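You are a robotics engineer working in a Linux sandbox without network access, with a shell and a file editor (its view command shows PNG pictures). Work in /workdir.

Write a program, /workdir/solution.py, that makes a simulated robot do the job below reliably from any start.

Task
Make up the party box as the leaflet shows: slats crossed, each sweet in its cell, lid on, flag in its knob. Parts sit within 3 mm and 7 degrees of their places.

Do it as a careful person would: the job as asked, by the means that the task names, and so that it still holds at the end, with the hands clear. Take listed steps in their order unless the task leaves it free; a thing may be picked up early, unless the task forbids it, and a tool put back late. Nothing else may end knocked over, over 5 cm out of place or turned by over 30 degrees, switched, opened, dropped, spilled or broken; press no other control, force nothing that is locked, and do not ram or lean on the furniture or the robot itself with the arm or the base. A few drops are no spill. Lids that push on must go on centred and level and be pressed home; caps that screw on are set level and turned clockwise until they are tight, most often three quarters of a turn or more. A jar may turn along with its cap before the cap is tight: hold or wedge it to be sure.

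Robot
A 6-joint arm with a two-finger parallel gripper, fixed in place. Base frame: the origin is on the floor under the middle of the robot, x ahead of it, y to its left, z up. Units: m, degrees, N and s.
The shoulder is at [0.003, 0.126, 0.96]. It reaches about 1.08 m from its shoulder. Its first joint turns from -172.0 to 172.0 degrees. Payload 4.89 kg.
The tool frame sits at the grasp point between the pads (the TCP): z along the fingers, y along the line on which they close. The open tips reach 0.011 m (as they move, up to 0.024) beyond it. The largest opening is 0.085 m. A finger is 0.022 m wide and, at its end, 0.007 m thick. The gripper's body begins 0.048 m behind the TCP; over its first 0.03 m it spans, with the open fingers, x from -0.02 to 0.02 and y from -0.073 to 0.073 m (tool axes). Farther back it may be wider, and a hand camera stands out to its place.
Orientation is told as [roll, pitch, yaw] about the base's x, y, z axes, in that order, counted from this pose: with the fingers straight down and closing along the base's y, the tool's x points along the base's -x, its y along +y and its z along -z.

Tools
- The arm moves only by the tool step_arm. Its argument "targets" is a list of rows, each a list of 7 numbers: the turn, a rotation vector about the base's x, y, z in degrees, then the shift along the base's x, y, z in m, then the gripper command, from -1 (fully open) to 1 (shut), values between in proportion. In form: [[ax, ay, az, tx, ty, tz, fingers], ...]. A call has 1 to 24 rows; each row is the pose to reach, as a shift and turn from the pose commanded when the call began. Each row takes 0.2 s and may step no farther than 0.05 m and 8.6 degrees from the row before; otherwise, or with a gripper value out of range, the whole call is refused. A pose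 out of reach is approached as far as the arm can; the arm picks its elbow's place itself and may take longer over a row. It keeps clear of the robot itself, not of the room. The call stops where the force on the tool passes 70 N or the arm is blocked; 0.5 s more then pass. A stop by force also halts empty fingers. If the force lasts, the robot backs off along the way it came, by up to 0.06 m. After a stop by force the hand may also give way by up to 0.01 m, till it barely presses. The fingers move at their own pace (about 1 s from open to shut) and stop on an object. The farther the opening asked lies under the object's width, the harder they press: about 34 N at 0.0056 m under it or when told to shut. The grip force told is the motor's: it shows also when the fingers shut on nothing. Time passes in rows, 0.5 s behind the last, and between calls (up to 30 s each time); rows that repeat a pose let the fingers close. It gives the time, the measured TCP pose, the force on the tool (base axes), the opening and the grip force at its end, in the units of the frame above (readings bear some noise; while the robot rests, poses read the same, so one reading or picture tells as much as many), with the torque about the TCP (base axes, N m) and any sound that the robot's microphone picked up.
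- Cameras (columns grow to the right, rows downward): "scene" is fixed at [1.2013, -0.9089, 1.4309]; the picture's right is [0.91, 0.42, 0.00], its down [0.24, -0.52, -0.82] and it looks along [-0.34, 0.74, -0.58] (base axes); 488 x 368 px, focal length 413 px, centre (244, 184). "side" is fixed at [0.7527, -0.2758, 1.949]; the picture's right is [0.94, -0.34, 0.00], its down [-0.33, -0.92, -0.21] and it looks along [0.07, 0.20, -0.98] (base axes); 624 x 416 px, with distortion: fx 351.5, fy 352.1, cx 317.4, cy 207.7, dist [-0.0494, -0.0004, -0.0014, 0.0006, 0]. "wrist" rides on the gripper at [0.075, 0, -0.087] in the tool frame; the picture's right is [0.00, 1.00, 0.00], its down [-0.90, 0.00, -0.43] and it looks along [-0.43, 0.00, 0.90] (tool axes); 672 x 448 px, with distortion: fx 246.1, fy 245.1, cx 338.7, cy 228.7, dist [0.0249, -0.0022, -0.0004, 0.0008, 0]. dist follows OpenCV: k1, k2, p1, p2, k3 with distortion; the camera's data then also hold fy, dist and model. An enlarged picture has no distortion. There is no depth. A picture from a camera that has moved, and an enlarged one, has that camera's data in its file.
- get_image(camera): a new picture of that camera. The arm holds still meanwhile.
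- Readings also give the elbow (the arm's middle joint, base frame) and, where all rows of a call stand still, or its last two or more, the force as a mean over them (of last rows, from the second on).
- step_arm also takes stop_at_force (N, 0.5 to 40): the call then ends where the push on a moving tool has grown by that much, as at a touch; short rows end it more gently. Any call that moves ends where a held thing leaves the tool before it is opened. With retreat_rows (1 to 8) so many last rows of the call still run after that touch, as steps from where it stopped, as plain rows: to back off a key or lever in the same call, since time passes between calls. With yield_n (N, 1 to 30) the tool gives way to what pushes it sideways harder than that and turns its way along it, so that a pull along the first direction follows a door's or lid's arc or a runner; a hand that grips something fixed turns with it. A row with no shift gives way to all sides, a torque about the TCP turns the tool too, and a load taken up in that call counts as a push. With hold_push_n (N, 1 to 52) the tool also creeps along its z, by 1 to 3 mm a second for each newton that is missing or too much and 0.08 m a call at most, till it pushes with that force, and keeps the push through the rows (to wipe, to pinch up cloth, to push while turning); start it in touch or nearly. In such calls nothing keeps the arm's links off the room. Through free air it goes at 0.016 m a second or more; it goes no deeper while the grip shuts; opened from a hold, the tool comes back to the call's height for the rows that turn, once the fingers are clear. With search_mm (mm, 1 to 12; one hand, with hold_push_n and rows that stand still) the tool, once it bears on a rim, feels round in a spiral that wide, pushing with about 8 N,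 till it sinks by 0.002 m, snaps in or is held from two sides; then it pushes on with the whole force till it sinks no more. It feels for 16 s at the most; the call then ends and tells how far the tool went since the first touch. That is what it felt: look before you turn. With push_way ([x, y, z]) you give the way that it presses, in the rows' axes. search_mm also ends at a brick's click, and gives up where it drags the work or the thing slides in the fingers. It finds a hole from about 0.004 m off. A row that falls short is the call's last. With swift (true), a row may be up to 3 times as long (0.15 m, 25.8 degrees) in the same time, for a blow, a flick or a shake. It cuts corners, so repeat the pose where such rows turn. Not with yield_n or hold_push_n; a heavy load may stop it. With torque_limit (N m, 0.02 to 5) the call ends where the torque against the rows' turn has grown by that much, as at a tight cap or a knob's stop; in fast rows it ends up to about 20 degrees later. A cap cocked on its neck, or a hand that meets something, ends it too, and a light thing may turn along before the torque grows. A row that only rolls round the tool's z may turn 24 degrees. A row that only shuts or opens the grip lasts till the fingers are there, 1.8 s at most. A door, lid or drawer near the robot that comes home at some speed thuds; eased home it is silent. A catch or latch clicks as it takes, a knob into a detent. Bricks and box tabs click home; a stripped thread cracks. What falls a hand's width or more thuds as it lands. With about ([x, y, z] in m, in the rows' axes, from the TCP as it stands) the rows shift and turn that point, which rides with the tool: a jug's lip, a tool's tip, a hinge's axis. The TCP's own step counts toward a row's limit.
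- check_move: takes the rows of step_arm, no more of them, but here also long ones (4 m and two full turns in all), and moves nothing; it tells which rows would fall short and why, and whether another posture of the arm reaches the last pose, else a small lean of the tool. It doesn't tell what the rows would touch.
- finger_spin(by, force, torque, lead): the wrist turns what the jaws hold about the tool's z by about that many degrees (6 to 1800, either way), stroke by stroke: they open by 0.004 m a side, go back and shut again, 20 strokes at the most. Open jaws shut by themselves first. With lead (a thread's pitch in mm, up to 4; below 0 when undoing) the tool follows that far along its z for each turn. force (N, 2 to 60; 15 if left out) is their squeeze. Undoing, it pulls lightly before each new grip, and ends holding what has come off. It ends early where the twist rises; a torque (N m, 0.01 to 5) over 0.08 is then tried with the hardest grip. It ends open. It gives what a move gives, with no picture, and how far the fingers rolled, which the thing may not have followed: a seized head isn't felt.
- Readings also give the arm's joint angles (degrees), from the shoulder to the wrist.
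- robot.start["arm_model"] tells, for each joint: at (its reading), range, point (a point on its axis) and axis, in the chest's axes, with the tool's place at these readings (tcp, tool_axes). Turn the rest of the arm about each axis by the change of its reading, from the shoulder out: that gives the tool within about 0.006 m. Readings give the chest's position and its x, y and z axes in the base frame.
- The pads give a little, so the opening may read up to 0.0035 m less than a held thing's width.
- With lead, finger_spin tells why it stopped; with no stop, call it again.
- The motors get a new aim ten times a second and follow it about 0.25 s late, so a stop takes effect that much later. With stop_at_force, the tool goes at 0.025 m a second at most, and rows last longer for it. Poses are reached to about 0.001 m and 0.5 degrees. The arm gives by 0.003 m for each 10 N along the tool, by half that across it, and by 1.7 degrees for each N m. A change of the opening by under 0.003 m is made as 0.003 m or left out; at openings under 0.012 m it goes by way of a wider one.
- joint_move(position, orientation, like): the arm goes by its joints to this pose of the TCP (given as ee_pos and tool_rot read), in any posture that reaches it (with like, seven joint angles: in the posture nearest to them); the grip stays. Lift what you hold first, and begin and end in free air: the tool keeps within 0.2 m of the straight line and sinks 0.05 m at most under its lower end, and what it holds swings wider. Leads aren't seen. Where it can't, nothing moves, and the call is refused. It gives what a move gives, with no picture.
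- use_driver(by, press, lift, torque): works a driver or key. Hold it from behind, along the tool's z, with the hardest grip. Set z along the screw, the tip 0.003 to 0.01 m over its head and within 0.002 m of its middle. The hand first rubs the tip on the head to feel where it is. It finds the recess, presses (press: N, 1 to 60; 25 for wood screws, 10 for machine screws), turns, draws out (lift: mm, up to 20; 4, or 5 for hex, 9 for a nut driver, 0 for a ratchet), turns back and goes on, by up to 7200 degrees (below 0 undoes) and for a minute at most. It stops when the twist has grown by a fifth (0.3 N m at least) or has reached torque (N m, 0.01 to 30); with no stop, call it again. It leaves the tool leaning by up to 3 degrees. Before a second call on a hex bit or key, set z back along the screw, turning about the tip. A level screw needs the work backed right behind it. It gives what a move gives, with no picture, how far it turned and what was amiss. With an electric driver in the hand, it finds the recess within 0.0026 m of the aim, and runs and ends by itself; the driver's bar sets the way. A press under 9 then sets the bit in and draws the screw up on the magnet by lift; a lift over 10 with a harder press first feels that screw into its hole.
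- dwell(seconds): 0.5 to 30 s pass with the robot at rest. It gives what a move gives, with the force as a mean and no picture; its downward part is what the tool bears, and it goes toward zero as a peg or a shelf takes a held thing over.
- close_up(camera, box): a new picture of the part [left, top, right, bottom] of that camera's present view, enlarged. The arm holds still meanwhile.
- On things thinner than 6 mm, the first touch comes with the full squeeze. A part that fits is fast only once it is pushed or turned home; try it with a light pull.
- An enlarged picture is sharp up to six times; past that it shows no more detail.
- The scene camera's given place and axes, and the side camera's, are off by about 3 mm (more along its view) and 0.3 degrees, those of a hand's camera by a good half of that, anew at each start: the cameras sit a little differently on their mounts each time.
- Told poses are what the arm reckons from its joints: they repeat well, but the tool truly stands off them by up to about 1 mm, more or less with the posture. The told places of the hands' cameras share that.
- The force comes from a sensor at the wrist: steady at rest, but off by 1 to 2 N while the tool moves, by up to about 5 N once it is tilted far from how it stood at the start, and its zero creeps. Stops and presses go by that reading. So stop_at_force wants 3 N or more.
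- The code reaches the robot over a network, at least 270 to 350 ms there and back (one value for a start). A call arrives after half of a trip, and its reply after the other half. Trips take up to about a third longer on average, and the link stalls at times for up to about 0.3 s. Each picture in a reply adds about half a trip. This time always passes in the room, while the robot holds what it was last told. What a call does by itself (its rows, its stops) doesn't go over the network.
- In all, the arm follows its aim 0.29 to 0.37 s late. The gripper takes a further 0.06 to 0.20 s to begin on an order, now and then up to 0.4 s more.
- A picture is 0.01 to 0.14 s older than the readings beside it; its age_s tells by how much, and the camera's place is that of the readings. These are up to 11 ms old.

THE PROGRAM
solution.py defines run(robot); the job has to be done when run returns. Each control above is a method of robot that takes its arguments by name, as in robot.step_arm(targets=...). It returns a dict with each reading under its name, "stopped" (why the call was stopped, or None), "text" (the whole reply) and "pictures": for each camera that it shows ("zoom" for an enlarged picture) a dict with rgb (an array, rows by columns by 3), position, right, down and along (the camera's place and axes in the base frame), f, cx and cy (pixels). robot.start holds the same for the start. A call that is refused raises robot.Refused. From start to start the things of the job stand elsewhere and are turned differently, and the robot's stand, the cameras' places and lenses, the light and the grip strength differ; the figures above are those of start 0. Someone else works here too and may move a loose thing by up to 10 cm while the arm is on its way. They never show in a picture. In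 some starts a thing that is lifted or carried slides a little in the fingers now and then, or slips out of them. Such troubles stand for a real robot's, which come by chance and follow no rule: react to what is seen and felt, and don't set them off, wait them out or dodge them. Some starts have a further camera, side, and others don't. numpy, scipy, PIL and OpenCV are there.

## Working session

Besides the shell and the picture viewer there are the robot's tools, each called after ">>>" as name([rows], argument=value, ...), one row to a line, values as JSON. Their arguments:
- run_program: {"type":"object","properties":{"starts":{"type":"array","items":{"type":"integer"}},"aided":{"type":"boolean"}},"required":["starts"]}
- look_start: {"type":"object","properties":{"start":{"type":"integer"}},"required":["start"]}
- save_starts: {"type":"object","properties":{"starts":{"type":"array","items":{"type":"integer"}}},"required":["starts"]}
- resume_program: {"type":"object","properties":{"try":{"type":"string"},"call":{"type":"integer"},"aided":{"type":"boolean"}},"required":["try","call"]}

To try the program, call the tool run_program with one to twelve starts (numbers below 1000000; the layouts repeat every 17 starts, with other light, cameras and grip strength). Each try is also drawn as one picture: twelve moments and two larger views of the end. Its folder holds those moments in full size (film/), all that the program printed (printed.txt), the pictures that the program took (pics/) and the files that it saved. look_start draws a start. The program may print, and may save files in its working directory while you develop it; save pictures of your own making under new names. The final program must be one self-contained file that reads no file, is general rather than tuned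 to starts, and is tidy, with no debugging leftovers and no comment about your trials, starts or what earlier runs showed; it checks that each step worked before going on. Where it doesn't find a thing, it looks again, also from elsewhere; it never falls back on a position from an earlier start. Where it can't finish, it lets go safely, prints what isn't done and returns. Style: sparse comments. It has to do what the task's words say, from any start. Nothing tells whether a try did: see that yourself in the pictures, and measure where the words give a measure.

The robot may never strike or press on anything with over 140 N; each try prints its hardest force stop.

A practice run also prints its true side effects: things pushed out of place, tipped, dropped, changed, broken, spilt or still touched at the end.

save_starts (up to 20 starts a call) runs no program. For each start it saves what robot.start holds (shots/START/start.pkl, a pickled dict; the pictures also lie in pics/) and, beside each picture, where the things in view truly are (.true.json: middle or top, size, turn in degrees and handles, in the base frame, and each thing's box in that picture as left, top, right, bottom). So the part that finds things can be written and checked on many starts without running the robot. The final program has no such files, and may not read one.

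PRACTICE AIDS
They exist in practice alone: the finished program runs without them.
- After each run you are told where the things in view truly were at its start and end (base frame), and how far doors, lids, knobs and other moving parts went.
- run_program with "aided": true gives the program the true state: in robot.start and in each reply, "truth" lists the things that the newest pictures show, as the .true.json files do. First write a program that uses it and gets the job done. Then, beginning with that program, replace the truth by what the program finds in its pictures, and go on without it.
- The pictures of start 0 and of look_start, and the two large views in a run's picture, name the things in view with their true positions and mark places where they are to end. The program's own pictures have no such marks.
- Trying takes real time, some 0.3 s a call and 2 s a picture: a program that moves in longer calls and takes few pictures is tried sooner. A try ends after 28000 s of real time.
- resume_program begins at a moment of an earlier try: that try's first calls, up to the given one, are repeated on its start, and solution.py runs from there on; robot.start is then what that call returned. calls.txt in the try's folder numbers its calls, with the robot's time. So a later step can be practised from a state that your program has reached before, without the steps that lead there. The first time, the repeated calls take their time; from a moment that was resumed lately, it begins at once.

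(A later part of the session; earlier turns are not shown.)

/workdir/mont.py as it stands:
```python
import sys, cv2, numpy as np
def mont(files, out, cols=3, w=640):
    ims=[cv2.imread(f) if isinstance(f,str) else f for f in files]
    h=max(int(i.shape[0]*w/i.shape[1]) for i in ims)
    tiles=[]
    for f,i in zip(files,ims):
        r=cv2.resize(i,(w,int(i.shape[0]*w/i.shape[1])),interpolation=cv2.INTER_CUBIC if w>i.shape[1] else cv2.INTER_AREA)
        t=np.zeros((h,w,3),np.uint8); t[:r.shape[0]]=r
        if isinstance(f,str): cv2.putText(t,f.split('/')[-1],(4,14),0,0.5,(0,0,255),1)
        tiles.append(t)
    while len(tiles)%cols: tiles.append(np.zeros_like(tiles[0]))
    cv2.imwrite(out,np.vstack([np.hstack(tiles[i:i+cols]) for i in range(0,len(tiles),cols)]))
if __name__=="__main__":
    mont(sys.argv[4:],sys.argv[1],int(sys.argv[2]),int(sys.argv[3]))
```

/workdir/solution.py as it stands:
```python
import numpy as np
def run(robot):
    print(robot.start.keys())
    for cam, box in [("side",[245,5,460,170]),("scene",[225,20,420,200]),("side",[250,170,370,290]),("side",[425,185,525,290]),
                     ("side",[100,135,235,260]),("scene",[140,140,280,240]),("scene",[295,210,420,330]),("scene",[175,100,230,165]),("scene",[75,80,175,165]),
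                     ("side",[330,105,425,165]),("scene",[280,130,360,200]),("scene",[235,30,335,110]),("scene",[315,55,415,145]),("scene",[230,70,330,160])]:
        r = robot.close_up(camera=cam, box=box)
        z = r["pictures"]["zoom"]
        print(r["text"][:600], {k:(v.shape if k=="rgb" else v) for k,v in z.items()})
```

```bash
cd /workdir; cat > base.py <<'EOF'
import numpy as np, cv2, pickle
from scipy.spatial.transform import Rotation as Rot
np.set_printoptions(precision=4,suppress=True,linewidth=200)
R0=np.diag([-1.,1,-1])
def rot(axis,deg): return Rot.from_euler(axis,deg,degrees=True).as_matrix()
def ori(yaw,tilt=0,az=0):
    a=np.radians(az); k=np.array([np.sin(a),-np.cos(a),0])
    return Rot.from_rotvec(k*np.radians(tilt)).as_matrix()@rot('z',yaw)@R0
class Arm:
    def __init__(s,robot):
        s.robot=robot; s.take(robot.start); s.g=0.085; s.shots=[]
    def take(s,r):
        s.r=r; s.p=np.array(r['ee_pos']); s.R=Rot.from_euler('xyz',r['tool_rot'],degrees=True).as_matrix()@R0
        return r
    def go(s,*way,grip=None,step=0.045,hold=0,**kw):
        if grip is not None: s.g=grip
        poses=[]; p,R=s.p,s.R
        for q,S in way:
            q=np.array(q,float); S=R if S is None else S
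            v=Rot.from_matrix(S@R.T).as_rotvec()
            n=max(1,int(np.ceil(max(np.linalg.norm(q-p)/step,np.degrees(np.linalg.norm(v))/8))))
            poses+=[(p+(q-p)*i/n,Rot.from_rotvec(v*i/n).as_matrix()@R) for i in range(1,n+1)]
            p,R=q,S
        poses+=[(p,R)]*hold
        for i in range(0,len(poses),20):
            rows=[[*np.degrees(Rot.from_matrix(S@s.R.T).as_rotvec()),*(q-s.p),1-2*s.g/0.085] for q,S in poses[i:i+20]]
            r=s.take(s.robot.step_arm(targets=[[float(x) for x in w] for w in rows],**kw))
            if r['stopped']: print('STOPPED',r['stopped']); break
        return r
    def pic(s,box=None,cam='wrist',tag=''):
        r=s.robot.get_image(camera=cam) if box is None else s.robot.close_up(camera=cam,box=[int(b) for b in box])
        p=dict(list(r['pictures'].values())[0]); p['tag']=tag; p['p']=s.p; p['R']=s.R; p['q']=s.r['joint angles']; p['w']=s.r['grip_width']
        s.shots.append(p); return p
    def zoom(s,P,size,tag=''):
        c=s.p+s.R@np.array([0.075,0,-0.087]); A=s.R@np.array([[0,1,0],[-.9028,0,-.4299],[-.4299,0,.9028]]).T
        d=A.T@(np.array(P)-c); u,v=338.7+246.1*d[0]/d[2],228.7+245.1*d[1]/d[2]; h=max(37,246*size/2/d[2])
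        return s.pic([max(0,u-1.5*h),max(0,v-h),min(672,u+1.5*h),min(448,v+h)],tag=tag)
    def save(s): pickle.dump(s.shots,open('shots.pkl','wb'))
EOF
cat > e1.py <<'EOF'
def run(robot):
    A=Arm(robot)
    r=A.go((A.p+[0,0,0.08],None)); print(r['text'], r.keys(), list(r['pictures']))
    B=np.array([0.828,-0.13,0.775])
    A.go(([0.75,-0.13,1.05],ori(0)),([0.84,-0.13,0.90],ori(0)))
    print(A.r['text'])
    A.pic(tag='box'); A.zoom(B,0.22,'box')
    for d in [(-.084,-.028),(-.084,.028),(-.028,-.084),(.028,.084),(-.088,.088),(-.088,-.088)]: A.zoom(B+[*d,0],0.05,'groove')
    A.go(([0.828,-0.13,0.90],ori(90))); A.pic(tag='box'); A.zoom(B,0.22,'box')
    A.go(([0.828,-0.13,0.90],ori(-90))) if False else None
    A.go(([0.80,0.10,0.88],ori(90))); A.pic(tag='slats'); 
    A.go(([0.76,0.14,0.83],ori(90,30,90))); A.pic(tag='slats'); A.zoom([0.76,0.2,0.764],0.13,'slats'); A.zoom([0.788,0.165,0.764],0.03,'notch'); A.zoom([0.83,0.165,0.764],0.03,'end')
    A.zoom([0.82,0.025,0.768],0.05,'fudge');A.zoom([0.75,0.025,0.768],0.05,'coco');A.zoom([0.75,0.095,0.768],0.05,'straw');A.zoom([0.68,0.025,0.768],0.05,'choc')
    A.go(([0.78,0.0,0.9],ori(0)),([0.78,-0.3,0.9],ori(0))); A.pic(tag='flag'); A.zoom([0.71,-0.293,0.8],0.1,'flag')
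    A.go(([0.76,-0.33,0.88],ori(0,20,0))); A.zoom([0.71,-0.293,0.8],0.1,'flag')
    A.go(([0.82,-0.44,0.92],ori(-30,10,-30))); A.pic(tag='lid'); A.zoom([0.834,-0.464,0.81],0.04,'knob')
    print(A.r['text'])
    A.go(([0.8,-0.3,0.95],ori(0)))
    for g in [0.06,0.04,0.02,0.0]:
        A.go((A.p,None),grip=g); print(g,A.r['grip_width'],A.r['grip_force'],A.r['time_s']); A.pic([230,220,450,366],tag='fingers')
    A.save()
EOF
cat base.py e1.py > solution.py
```

```text
(no output)
```

>>> run_program(starts=[3])

```text
start 3: the program crashed; ended at 20 s after 21 calls; force stops 0; side effects: none; picture: runs/004_start3/film.png
truly, at the start (base frame, m): divider slat middle [0.76, 0.165, 0.764], turned 180.0 degrees; divider slat middle [0.76, 0.205, 0.764], turned 180.0 degrees; divider slat middle [0.76, 0.245, 0.764], turned 180.0 degrees; divider slat middle [0.76, 0.285, 0.764], turned 180.0 degrees; chocolate sweet middle [0.76, -0.262, 0.769], turned -98.0 degrees; chocolate sweet middle [0.749, 0.349, 0.757], turned 173.0 degrees; chocolate sweet middle [0.68, 0.025, 0.769], turned 90.0 degrees; chocolate sweet middle [0.891, 0.018, 0.769], turned -48.0 degrees; coconut sweet middle [0.97, 0.053, 0.757], turned 156.0 degrees; coconut sweet middle [0.75, 0.025, 0.769], turned 90.0 degrees; peanut fudge middle [0.82, 0.025, 0.768], turned 90.0 degrees; peanut fudge middle [0.647, 0.107, 0.768], turned 126.0 degrees; strawberry sweet middle [0.75, 0.095, 0.769], turned 90.0 degrees; window lid middle [0.834, -0.464, 0.785], turned 64.0 degrees; little flag middle [0.71, -0.293, 0.794], turned 90.0 degrees; sweets leaflet middle [0.51, -0.13, 0.873], turned 90.0 degrees
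truly, at the end (base frame, m): divider slat middle [0.76, 0.165, 0.764], turned 180.0 degrees; divider slat middle [0.76, 0.205, 0.764], turned 180.0 degrees; divider slat middle [0.76, 0.245, 0.764], turned 180.0 degrees; divider slat middle [0.76, 0.285, 0.764], turned 180.0 degrees; chocolate sweet middle [0.76, -0.262, 0.769], turned -98.0 degrees; chocolate sweet middle [0.749, 0.349, 0.757], turned 173.0 degrees; chocolate sweet middle [0.68, 0.025, 0.769], turned 90.0 degrees; chocolate sweet middle [0.891, 0.018, 0.769], turned -48.0 degrees; coconut sweet middle [0.97, 0.053, 0.757], turned 156.0 degrees; coconut sweet middle [0.75, 0.025, 0.769], turned 90.0 degrees; peanut fudge middle [0.82, 0.025, 0.768], turned 90.0 degrees; peanut fudge middle [0.647, 0.107, 0.768], turned 126.0 degrees; strawberry sweet middle [0.75, 0.095, 0.769], turned 90.0 degrees; window lid middle [0.834, -0.464, 0.785], turned 64.0 degrees; little flag middle [0.71, -0.293, 0.794], turned 90.0 degrees; yellow t-shirt middle [0.512, 0.246, 0.772], its own corners (two of the hem, then the upper outer ends) [[0.591, 0.25, 0.741], [0.519, 0.242, 0.741], [0.463, 0.344, 0.741], [0.567, 0.169, 0.741]], the middle of its top edge [0.428, 0.269, 0.745], 20% lying open
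time_s: 1.3
ee_pos: [0.5608, -0.2161, 1.0721]
tool_rot: [-0.1, -0.1, 0.0]
ft_force: [-0.1, 0.4, 0.1]
wrist_torque: [-0.06, -0.02, -0.01]
grip_width: 0.0852
grip_force: 0.1
joint angles: [-37.5, 5.7, 0.0, 94.4, 100.3, 90.0, -37.5]
elbow: [0.098, -0.0199, 1.383]
joints allow a turn about the tool's z of: [210.0, -130.0]
chest position: [0.0, 0.0002, 0.96]
chest axes: [[1.0, 0.0, 0.0], [0.0, 1.0, 0.0], [0.0, 0.0, 1.0]] dict_keys(['stopped', 'text', 'time_s', 'ee_pos', 'tool_rot', 'ft_force', 'wrist_torque', 'grip_width', 'grip_force', 'joint angles', 'elbow', "joints allow a turn about the tool's z of", 'chest position', 'chest axes', 'pictures']) []
time_s: 4.1
ee_pos: [0.8406, -0.1299, 0.8998]
tool_rot: [0.0, 0.1, 0.0]
ft_force: [0.0, 0.2, -0.2]
wrist_torque: [-0.03, -0.02, -0.01]
grip_width: 0.0852
grip_force: 0.1
joint angles: [-19.2, 45.9, 0.0, 61.0, 106.8, 90.1, -19.2]
elbow: [0.3499, -0.094, 1.256]
joints allow a turn about the tool's z of: [190.0, -150.0]
chest position: [0.0001, 0.0002, 0.96]
chest axes: [[1.0, 0.0, -0.0001], [0.0, 1.0, 0.0], [0.0001, 0.0, 1.0]]
Traceback (most recent call last):
  File "solution.py", line 51, in run
    A.zoom([0.82,0.025,0.768],0.05,'fudge');A.zoom([0.75,0.025,0.768],0.05,'coco');A.zoom([0.75,0.095,0.768],0.05,'straw');A.zoom([0.68,0.025,0.768],0.05,'choc')
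    ~~~~~~^^^^^^^^^^^^^^^^^^^^^^^^^^^^^^^^^
  File "solution.py", line 37, in zoom
    return s.pic([max(0,u-1.5*h),max(0,v-h),min(672,u+1.5*h),min(448,v+h)],tag=tag)
           ~~~~~^^^^^^^^^^^^^^^^^^^^^^^^^^^^^^^^^^^^^^^^^^^^^^^^^^^^^^^^^^^^^^^^^^^
  File "solution.py", line 31, in pic
    r=s.robot.get_image(camera=cam) if box is None else s.robot.close_up(camera=cam,box=[int(b) for b in box])
                                                        ~~~~~~~~~~~~~~~~^^^^^^^^^^^^^^^^^^^^^^^^^^^^^^^^^^^^^^
Refused: -64 is not a number from 0 to 448
```

```bash
cd /workdir; d=$(ls -d runs/* | tail -1); ls $d $d/pics | tr '\n' ' '; cat $d/printed.txt
```

```text
runs/004_start3: calls.txt film film.png pics printed.txt solution.py  runs/004_start3/pics: 000_scene.json 000_scene.png 000_side.json 000_side.png 000_wrist.json 000_wrist.png 003_wrist.json 003_wrist.png 004_zoom.json 004_zoom.png 005_zoom.json 005_zoom.png 007_zoom.json 007_zoom.png 008_zoom.json 008_zoom.png 009_zoom.json 009_zoom.png 010_zoom.json 010_zoom.png 011_zoom.json 011_zoom.png 014_wrist.json 014_wrist.png 015_zoom.json 015_zoom.png 017_wrist.json 017_wrist.png 020_wrist.json 020_wrist.png 021_zoom.json 021_zoom.png 022_zoom.json 022_zoom.png 023_zoom.json 023_zoom.png time_s: 1.3
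ee_pos: [0.5608, -0.2161, 1.0721]
tool_rot: [-0.1, -0.1, 0.0]
ft_force: [-0.1, 0.4, 0.1]
wrist_torque: [-0.06, -0.02, -0.01]
grip_width: 0.0852
grip_force: 0.1
joint angles: [-37.5, 5.7, 0.0, 94.4, 100.3, 90.0, -37.5]
elbow: [0.098, -0.0199, 1.383]
joints allow a turn about the tool's z of: [210.0, -130.0]
chest position: [0.0, 0.0002, 0.96]
chest axes: [[1.0, 0.0, 0.0], [0.0, 1.0, 0.0], [0.0, 0.0, 1.0]] dict_keys(['stopped', 'text', 'time_s', 'ee_pos', 'tool_rot', 'ft_force', 'wrist_torque', 'grip_width', 'grip_force', 'joint angles', 'elbow', "joints allow a turn about the tool's z of", 'chest position', 'chest axes', 'pictures']) []
time_s: 4.1
ee_pos: [0.8406, -0.1299, 0.8998]
tool_rot: [0.0, 0.1, 0.0]
ft_force: [0.0, 0.2, -0.2]
wrist_torque: [-0.03, -0.02, -0.01]
grip_width: 0.0852
grip_force: 0.1
joint angles: [-19.2, 45.9, 0.0, 61.0, 106.8, 90.1, -19.2]
elbow: [0.3499, -0.094, 1.256]
joints allow a turn about the tool's z of: [190.0, -150.0]
chest position: [0.0001, 0.0002, 0.96]
chest axes: [[1.0, 0.0, -0.0001], [0.0, 1.0, 0.0], [0.0001, 0.0, 1.0]]
Traceback (most recent call last):
  File "solution.py", line 51, in run
    A.zoom([0.82,0.025,0.768],0.05,'fudge');A.zoom([0.75,0.025,0.768],0.05,'coco');A.zoom([0.75,0.095,0.768],0.05,'straw');A.zoom([0.68,0.025,0.768],0.05,'choc')
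    ~~~~~~^^^^^^^^^^^^^^^^^^^^^^^^^^^^^^^^^
  File "solution.py", line 37, in zoom
    return s.pic([max(0,u-1.5*h),max(0,v-h),min(672,u+1.5*h),min(448,v+h)],tag=tag)
           ~~~~~^^^^^^^^^^^^^^^^^^^^^^^^^^^^^^^^^^^^^^^^^^^^^^^^^^^^^^^^^^^^^^^^^^^
  File "solution.py", line 31, in pic
    r=s.robot.get_image(camera=cam) if box is None else s.robot.close_up(camera=cam,box=[int(b) for b in box])
                                                        ~~~~~~~~~~~~~~~~^^^^^^^^^^^^^^^^^^^^^^^^^^^^^^^^^^^^^^
Refused: -64 is not a number from 0 to 448
```

```bash
cd /workdir; d=runs/004_start3/pics; python3 mont.py v/a.png 3 660 $d/00[3-9]*.png $d/01[014]*.png;  python3 mont.py v/b.png 3 660 $d/01[57]*.png $d/02*.png
```

```text
(no output)
```

View /workdir/v/a.png

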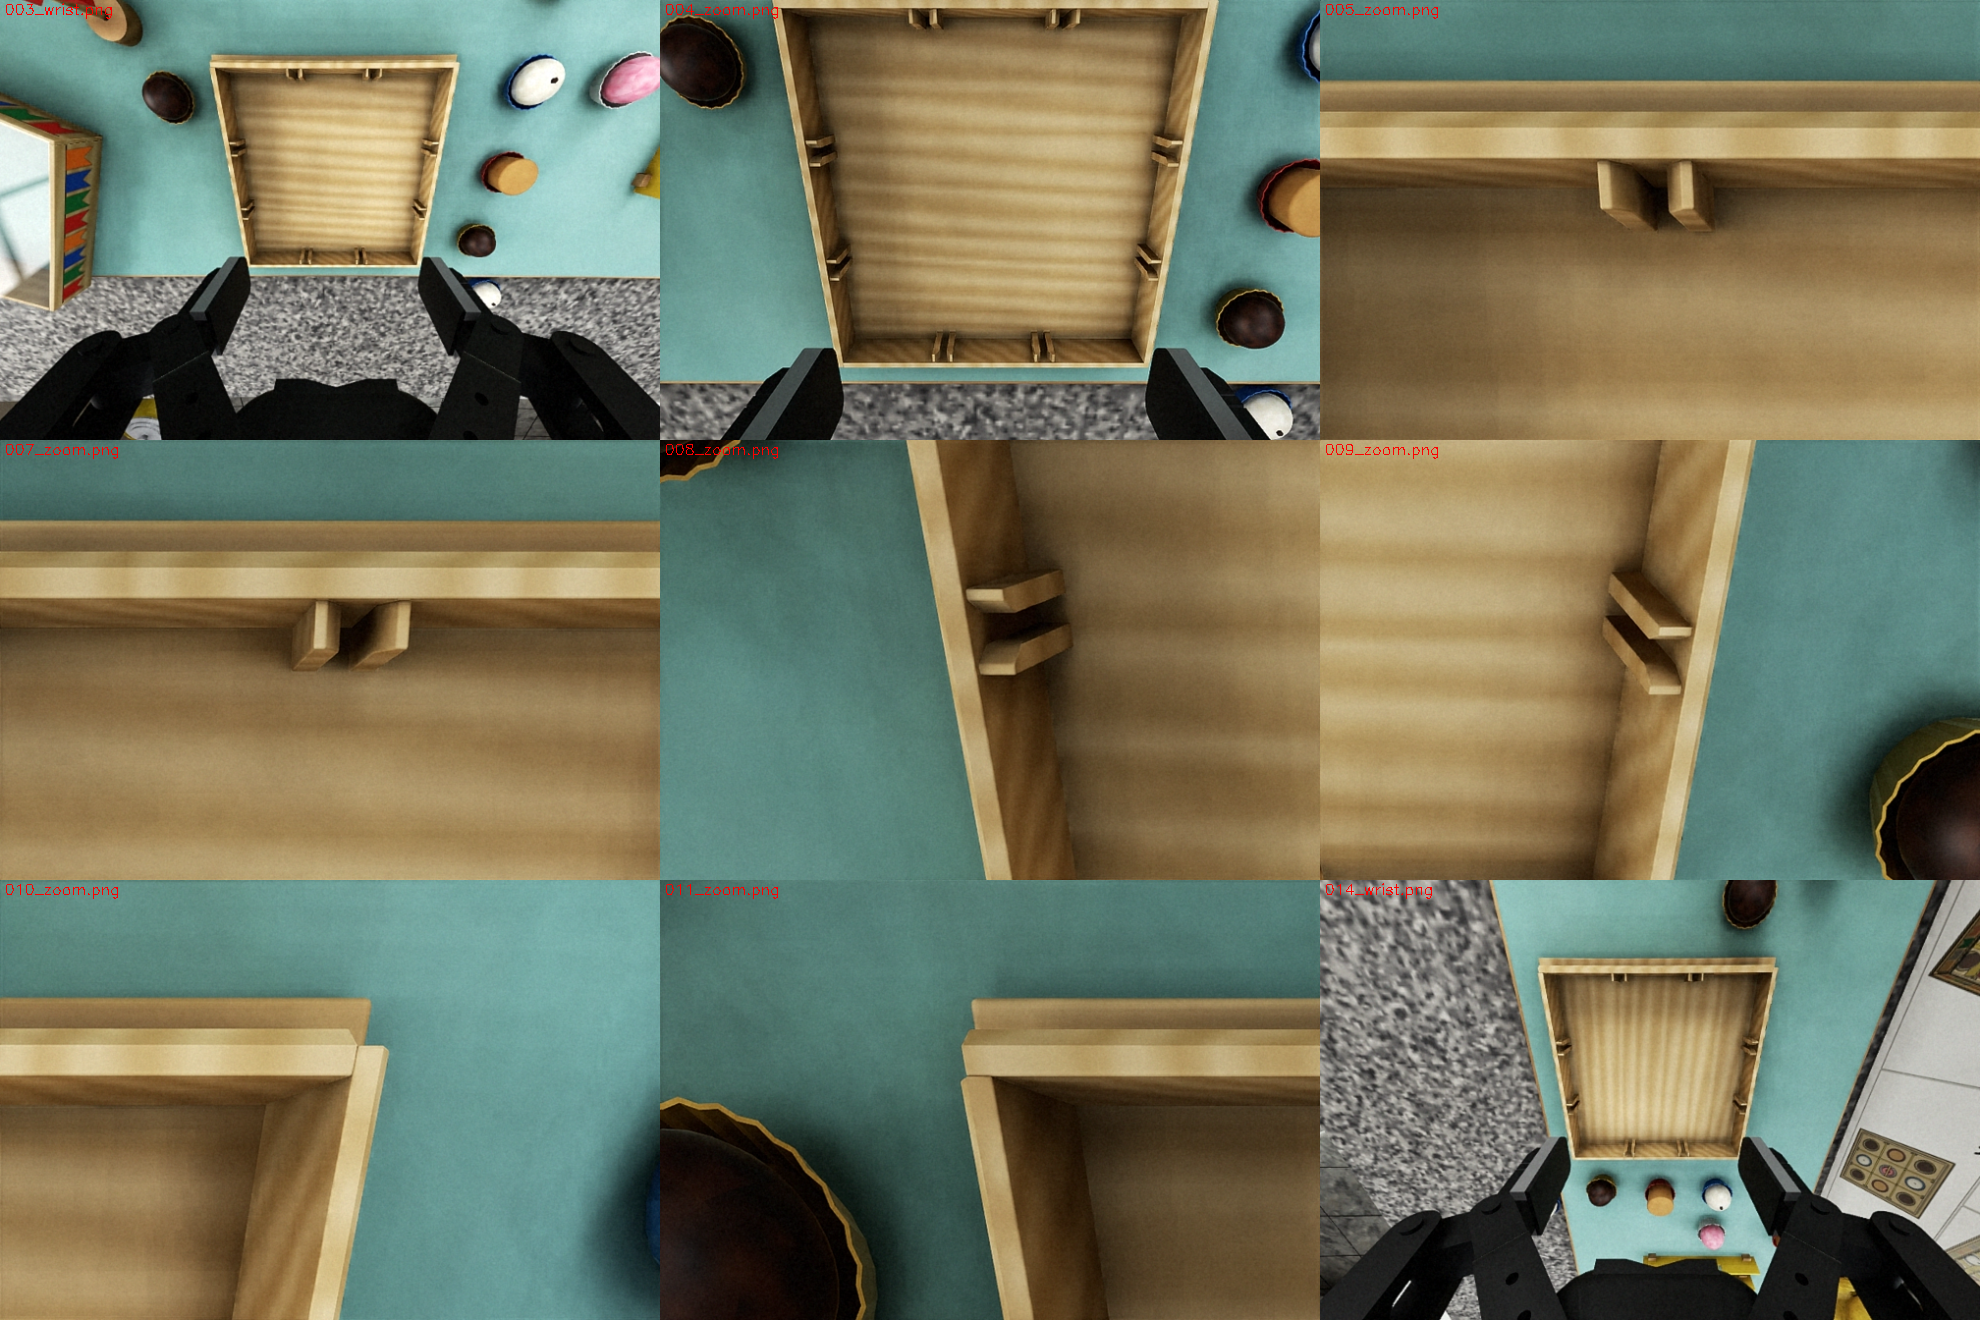

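View /workdir/v/b.png

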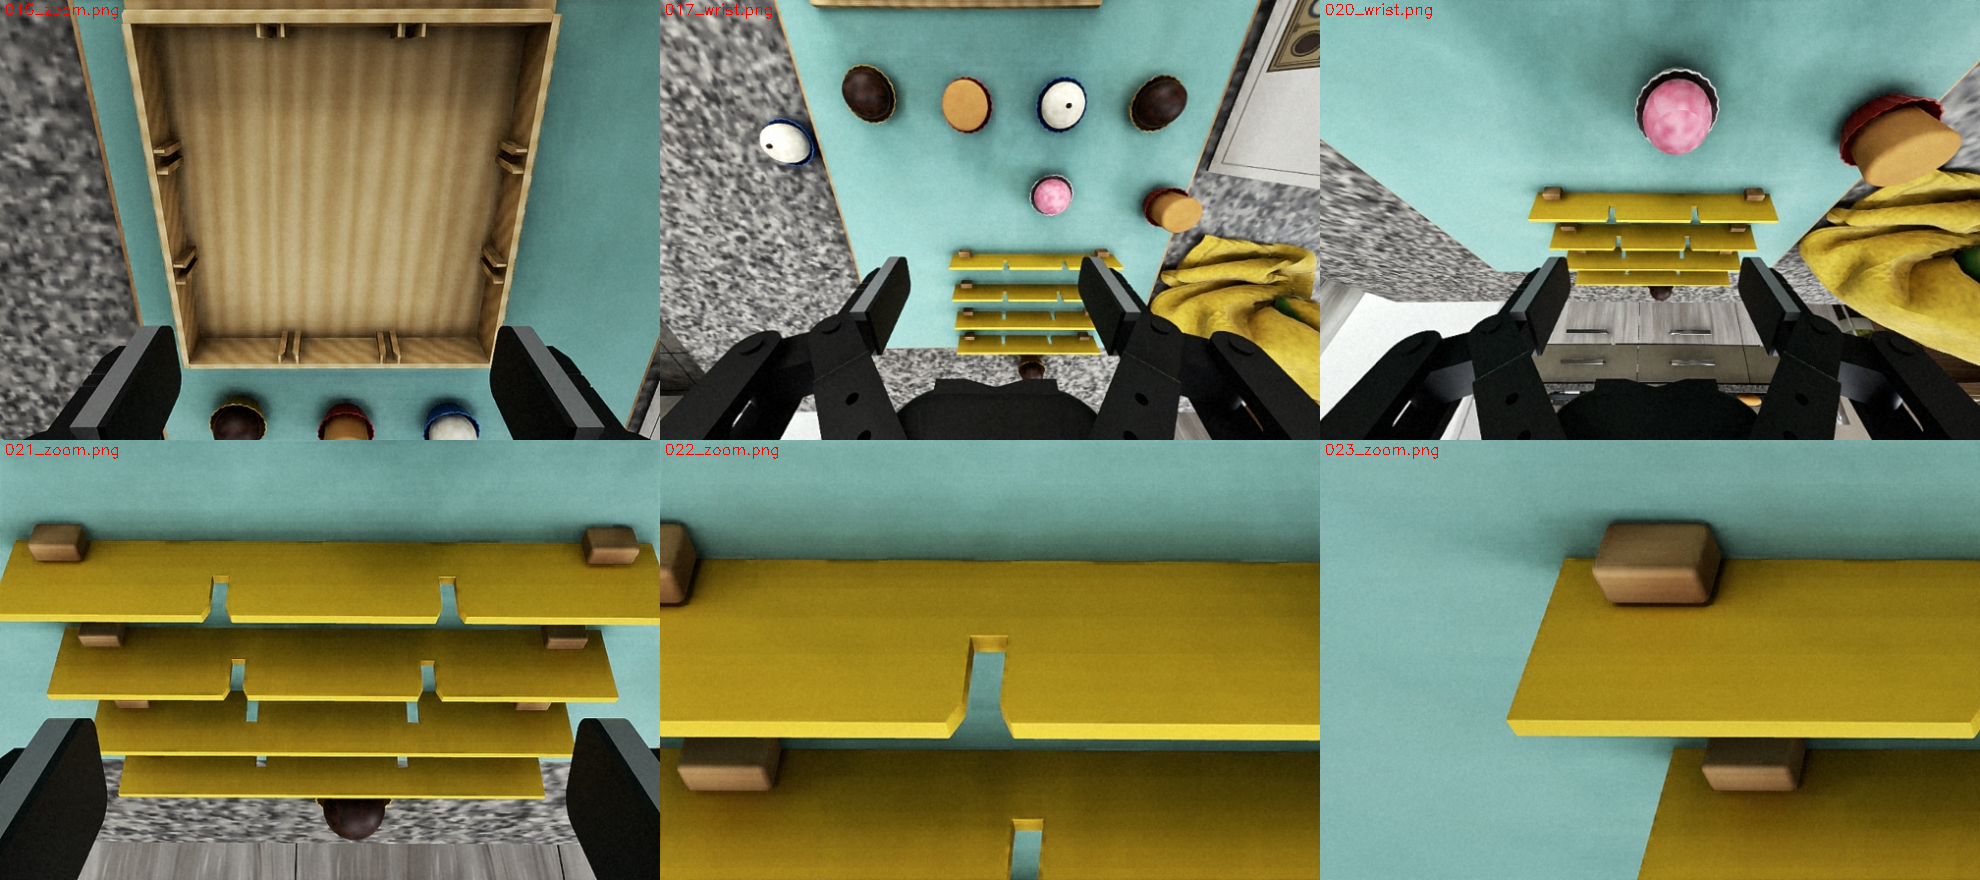

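```bash
cd /workdir; python3 - <<'EOF'
s=open('base.py').read()
s=s.replace("return s.pic([max(0,u-1.5*h),max(0,v-h),min(672,u+1.5*h),min(448,v+h)],tag=tag)","h=min(h,224); u=np.clip(u,1.5*h,672-1.5*h); v=np.clip(v,h,448-h)\n        return s.pic([u-1.5*h,v-h,u+1.5*h,v+h],tag=tag)")
open('base.py','w').write(s)
EOF
cat > e2.py <<'EOF'
def run(robot):
    A=Arm(robot)
    A.go((A.p+[0,0,0.08],None),([0.75,-0.13,1.05],ori(0)),([0.80,0.1,0.95],ori(-90)))
    A.go(([0.785,0.12,0.84],ori(-90,35,-90)))
    A.pic()
    for P,t in [([0.82,0.025,0.768],'fudge'),([0.75,0.025,0.768],'coco'),([0.75,0.095,0.768],'straw'),([0.68,0.025,0.768],'choc'),([0.891,0.018,0.768],'choc')]: A.zoom(P,0.05,t)
    A.zoom([0.828,-0.13,0.775],0.15,'box'); A.zoom([0.915,-0.04,0.77],0.05,'boxc'); A.zoom([0.8,-0.215,0.77],0.05,'boxg')
    A.go(([0.78,0.0,0.92],ori(0)),([0.78,-0.3,0.92],ori(0))); A.pic(tag='flag'); A.zoom([0.71,-0.293,0.8],0.1,'flag')
    A.go(([0.78,-0.29,0.92],ori(-170))); A.go(([0.80,-0.29,0.88],ori(-170,25,180))); A.zoom([0.71,-0.293,0.795],0.1,'flag');  A.zoom([0.71,-0.293,0.77],0.03,'flag')
    A.go(([0.78,-0.25,0.92],ori(-90))); A.go(([0.76,-0.27,0.87],ori(-90,30,-90))); A.zoom([0.71,-0.293,0.795],0.1,'flag'); A.zoom([0.834,-0.464,0.79],0.2,'lid');A.zoom([0.834,-0.464,0.81],0.04,'knob')
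    A.go(([0.78,-0.3,0.92],ori(-30)),([0.82,-0.44,0.92],ori(-30,10,-30))); A.pic(tag='lid'); A.zoom([0.834,-0.464,0.81],0.04,'knob')
    print(A.r['text'])
    A.go(([0.84,-0.464,0.90],ori(-30,0,-30))); A.pic(tag='lid'); A.zoom([0.834,-0.464,0.81],0.04,'knob')
    A.go(([0.78,-0.25,0.92],ori(0)),([0.8,-0.13,0.85],ori(0)))
    for g in [0.06,0.04,0.02,0.0]:
        A.go((A.p,None),grip=g); print(g,A.r['grip_width'],A.r['grip_force'],A.r['time_s']); A.pic([230,220,450,366],tag='fingers')
    A.save()
EOF
cat base.py e2.py > solution.py
```

```text
(no output)
```

>>> run_program(starts=[3], aided=true)

```text
start 3: the program ran to its end; ended at 52 s after 39 calls; force stops 0; side effects: none; picture: runs/005_start3/film.png
truly, at the start (base frame, m): divider slat middle [0.76, 0.165, 0.764], turned 180.0 degrees; divider slat middle [0.76, 0.205, 0.764], turned 180.0 degrees; divider slat middle [0.76, 0.245, 0.764], turned 180.0 degrees; divider slat middle [0.76, 0.285, 0.764], turned 180.0 degrees; chocolate sweet middle [0.76, -0.262, 0.769], turned -98.0 degrees; chocolate sweet middle [0.749, 0.349, 0.757], turned 173.0 degrees; chocolate sweet middle [0.68, 0.025, 0.769], turned 90.0 degrees; chocolate sweet middle [0.891, 0.018, 0.769], turned -48.0 degrees; coconut sweet middle [0.97, 0.053, 0.757], turned 156.0 degrees; coconut sweet middle [0.75, 0.025, 0.769], turned 90.0 degrees; peanut fudge middle [0.82, 0.025, 0.768], turned 90.0 degrees; peanut fudge middle [0.647, 0.107, 0.768], turned 126.0 degrees; strawberry sweet middle [0.75, 0.095, 0.769], turned 90.0 degrees; window lid middle [0.834, -0.464, 0.785], turned 64.0 degrees; little flag middle [0.71, -0.293, 0.794], turned 90.0 degrees; sweets leaflet middle [0.51, -0.13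, 0.873], turned 90.0 degrees
truly, at the end (base frame, m): divider slat middle [0.76, 0.165, 0.764], turned 180.0 degrees; divider slat middle [0.76, 0.205, 0.764], turned 180.0 degrees; divider slat middle [0.76, 0.245, 0.764], turned 180.0 degrees; divider slat middle [0.76, 0.285, 0.764], turned 180.0 degrees; chocolate sweet middle [0.76, -0.262, 0.769], turned -98.0 degrees; chocolate sweet middle [0.749, 0.349, 0.757], turned 173.0 degrees; chocolate sweet middle [0.68, 0.025, 0.769], turned 90.0 degrees; chocolate sweet middle [0.891, 0.018, 0.769], turned -48.0 degrees; coconut sweet middle [0.97, 0.053, 0.757], turned 156.0 degrees; coconut sweet middle [0.75, 0.025, 0.769], turned 90.0 degrees; peanut fudge middle [0.82, 0.025, 0.768], turned 90.0 degrees; peanut fudge middle [0.647, 0.107, 0.768], turned 126.0 degrees; strawberry sweet middle [0.75, 0.095, 0.769], turned 90.0 degrees; window lid middle [0.834, -0.464, 0.785], turned 64.0 degrees; little flag middle [0.71, -0.293, 0.794], turned 90.0 degrees; sweets box middle [0.825, -0.13, 0.768], turned 90.0 degrees
time_s: 37.0
ee_pos: [0.8198, -0.4403, 0.9207]
tool_rot: [-0.1, -10.1, -30.0]
ft_force: [-0.2, 0.7, 0.8]
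wrist_torque: [-0.1, 0.01, -0.02]
grip_width: 0.0852
grip_force: 0.1
joint angles: [-39.3, 53.4, 0.0, 47.1, 110.5, 88.5, -9.1]
elbow: [0.3288, -0.211, 1.213]
joints allow a turn about the tool's z of: [180.0, -160.0]
chest position: [0.0, 0.0002, 0.96]
chest axes: [[1.0, -0.0002, 0.0], [0.0002, 1.0, 0.0], [0.0, 0.0, 1.0]]
STOPPED stopped in row 2: the arm was blocked (upper arm on something outside); the commanded pose is now the measured one
0.06 0.0604 0.0 45.3
0.04 0.0404 0.0 47.4
0.02 0.0204 0.1 49.5
0.0 0.0 26.5 51.7
```

```bash
cd /workdir; d=$(ls -d runs/* | tail -1); ls $d | tr '\n' ' '; f=($(ls $d/pics/*.png | grep -v 000_)); python3 mont.py v/a.png 3 660 ${f[@]:0:9};  python3 mont.py v/b.png 3 660 ${f[@]:9:9}; python3 mont.py v/c.png 3 660 ${f[@]:18:9}
```

```text
calls.txt film film.png pics printed.txt shots.pkl solution.py 
```

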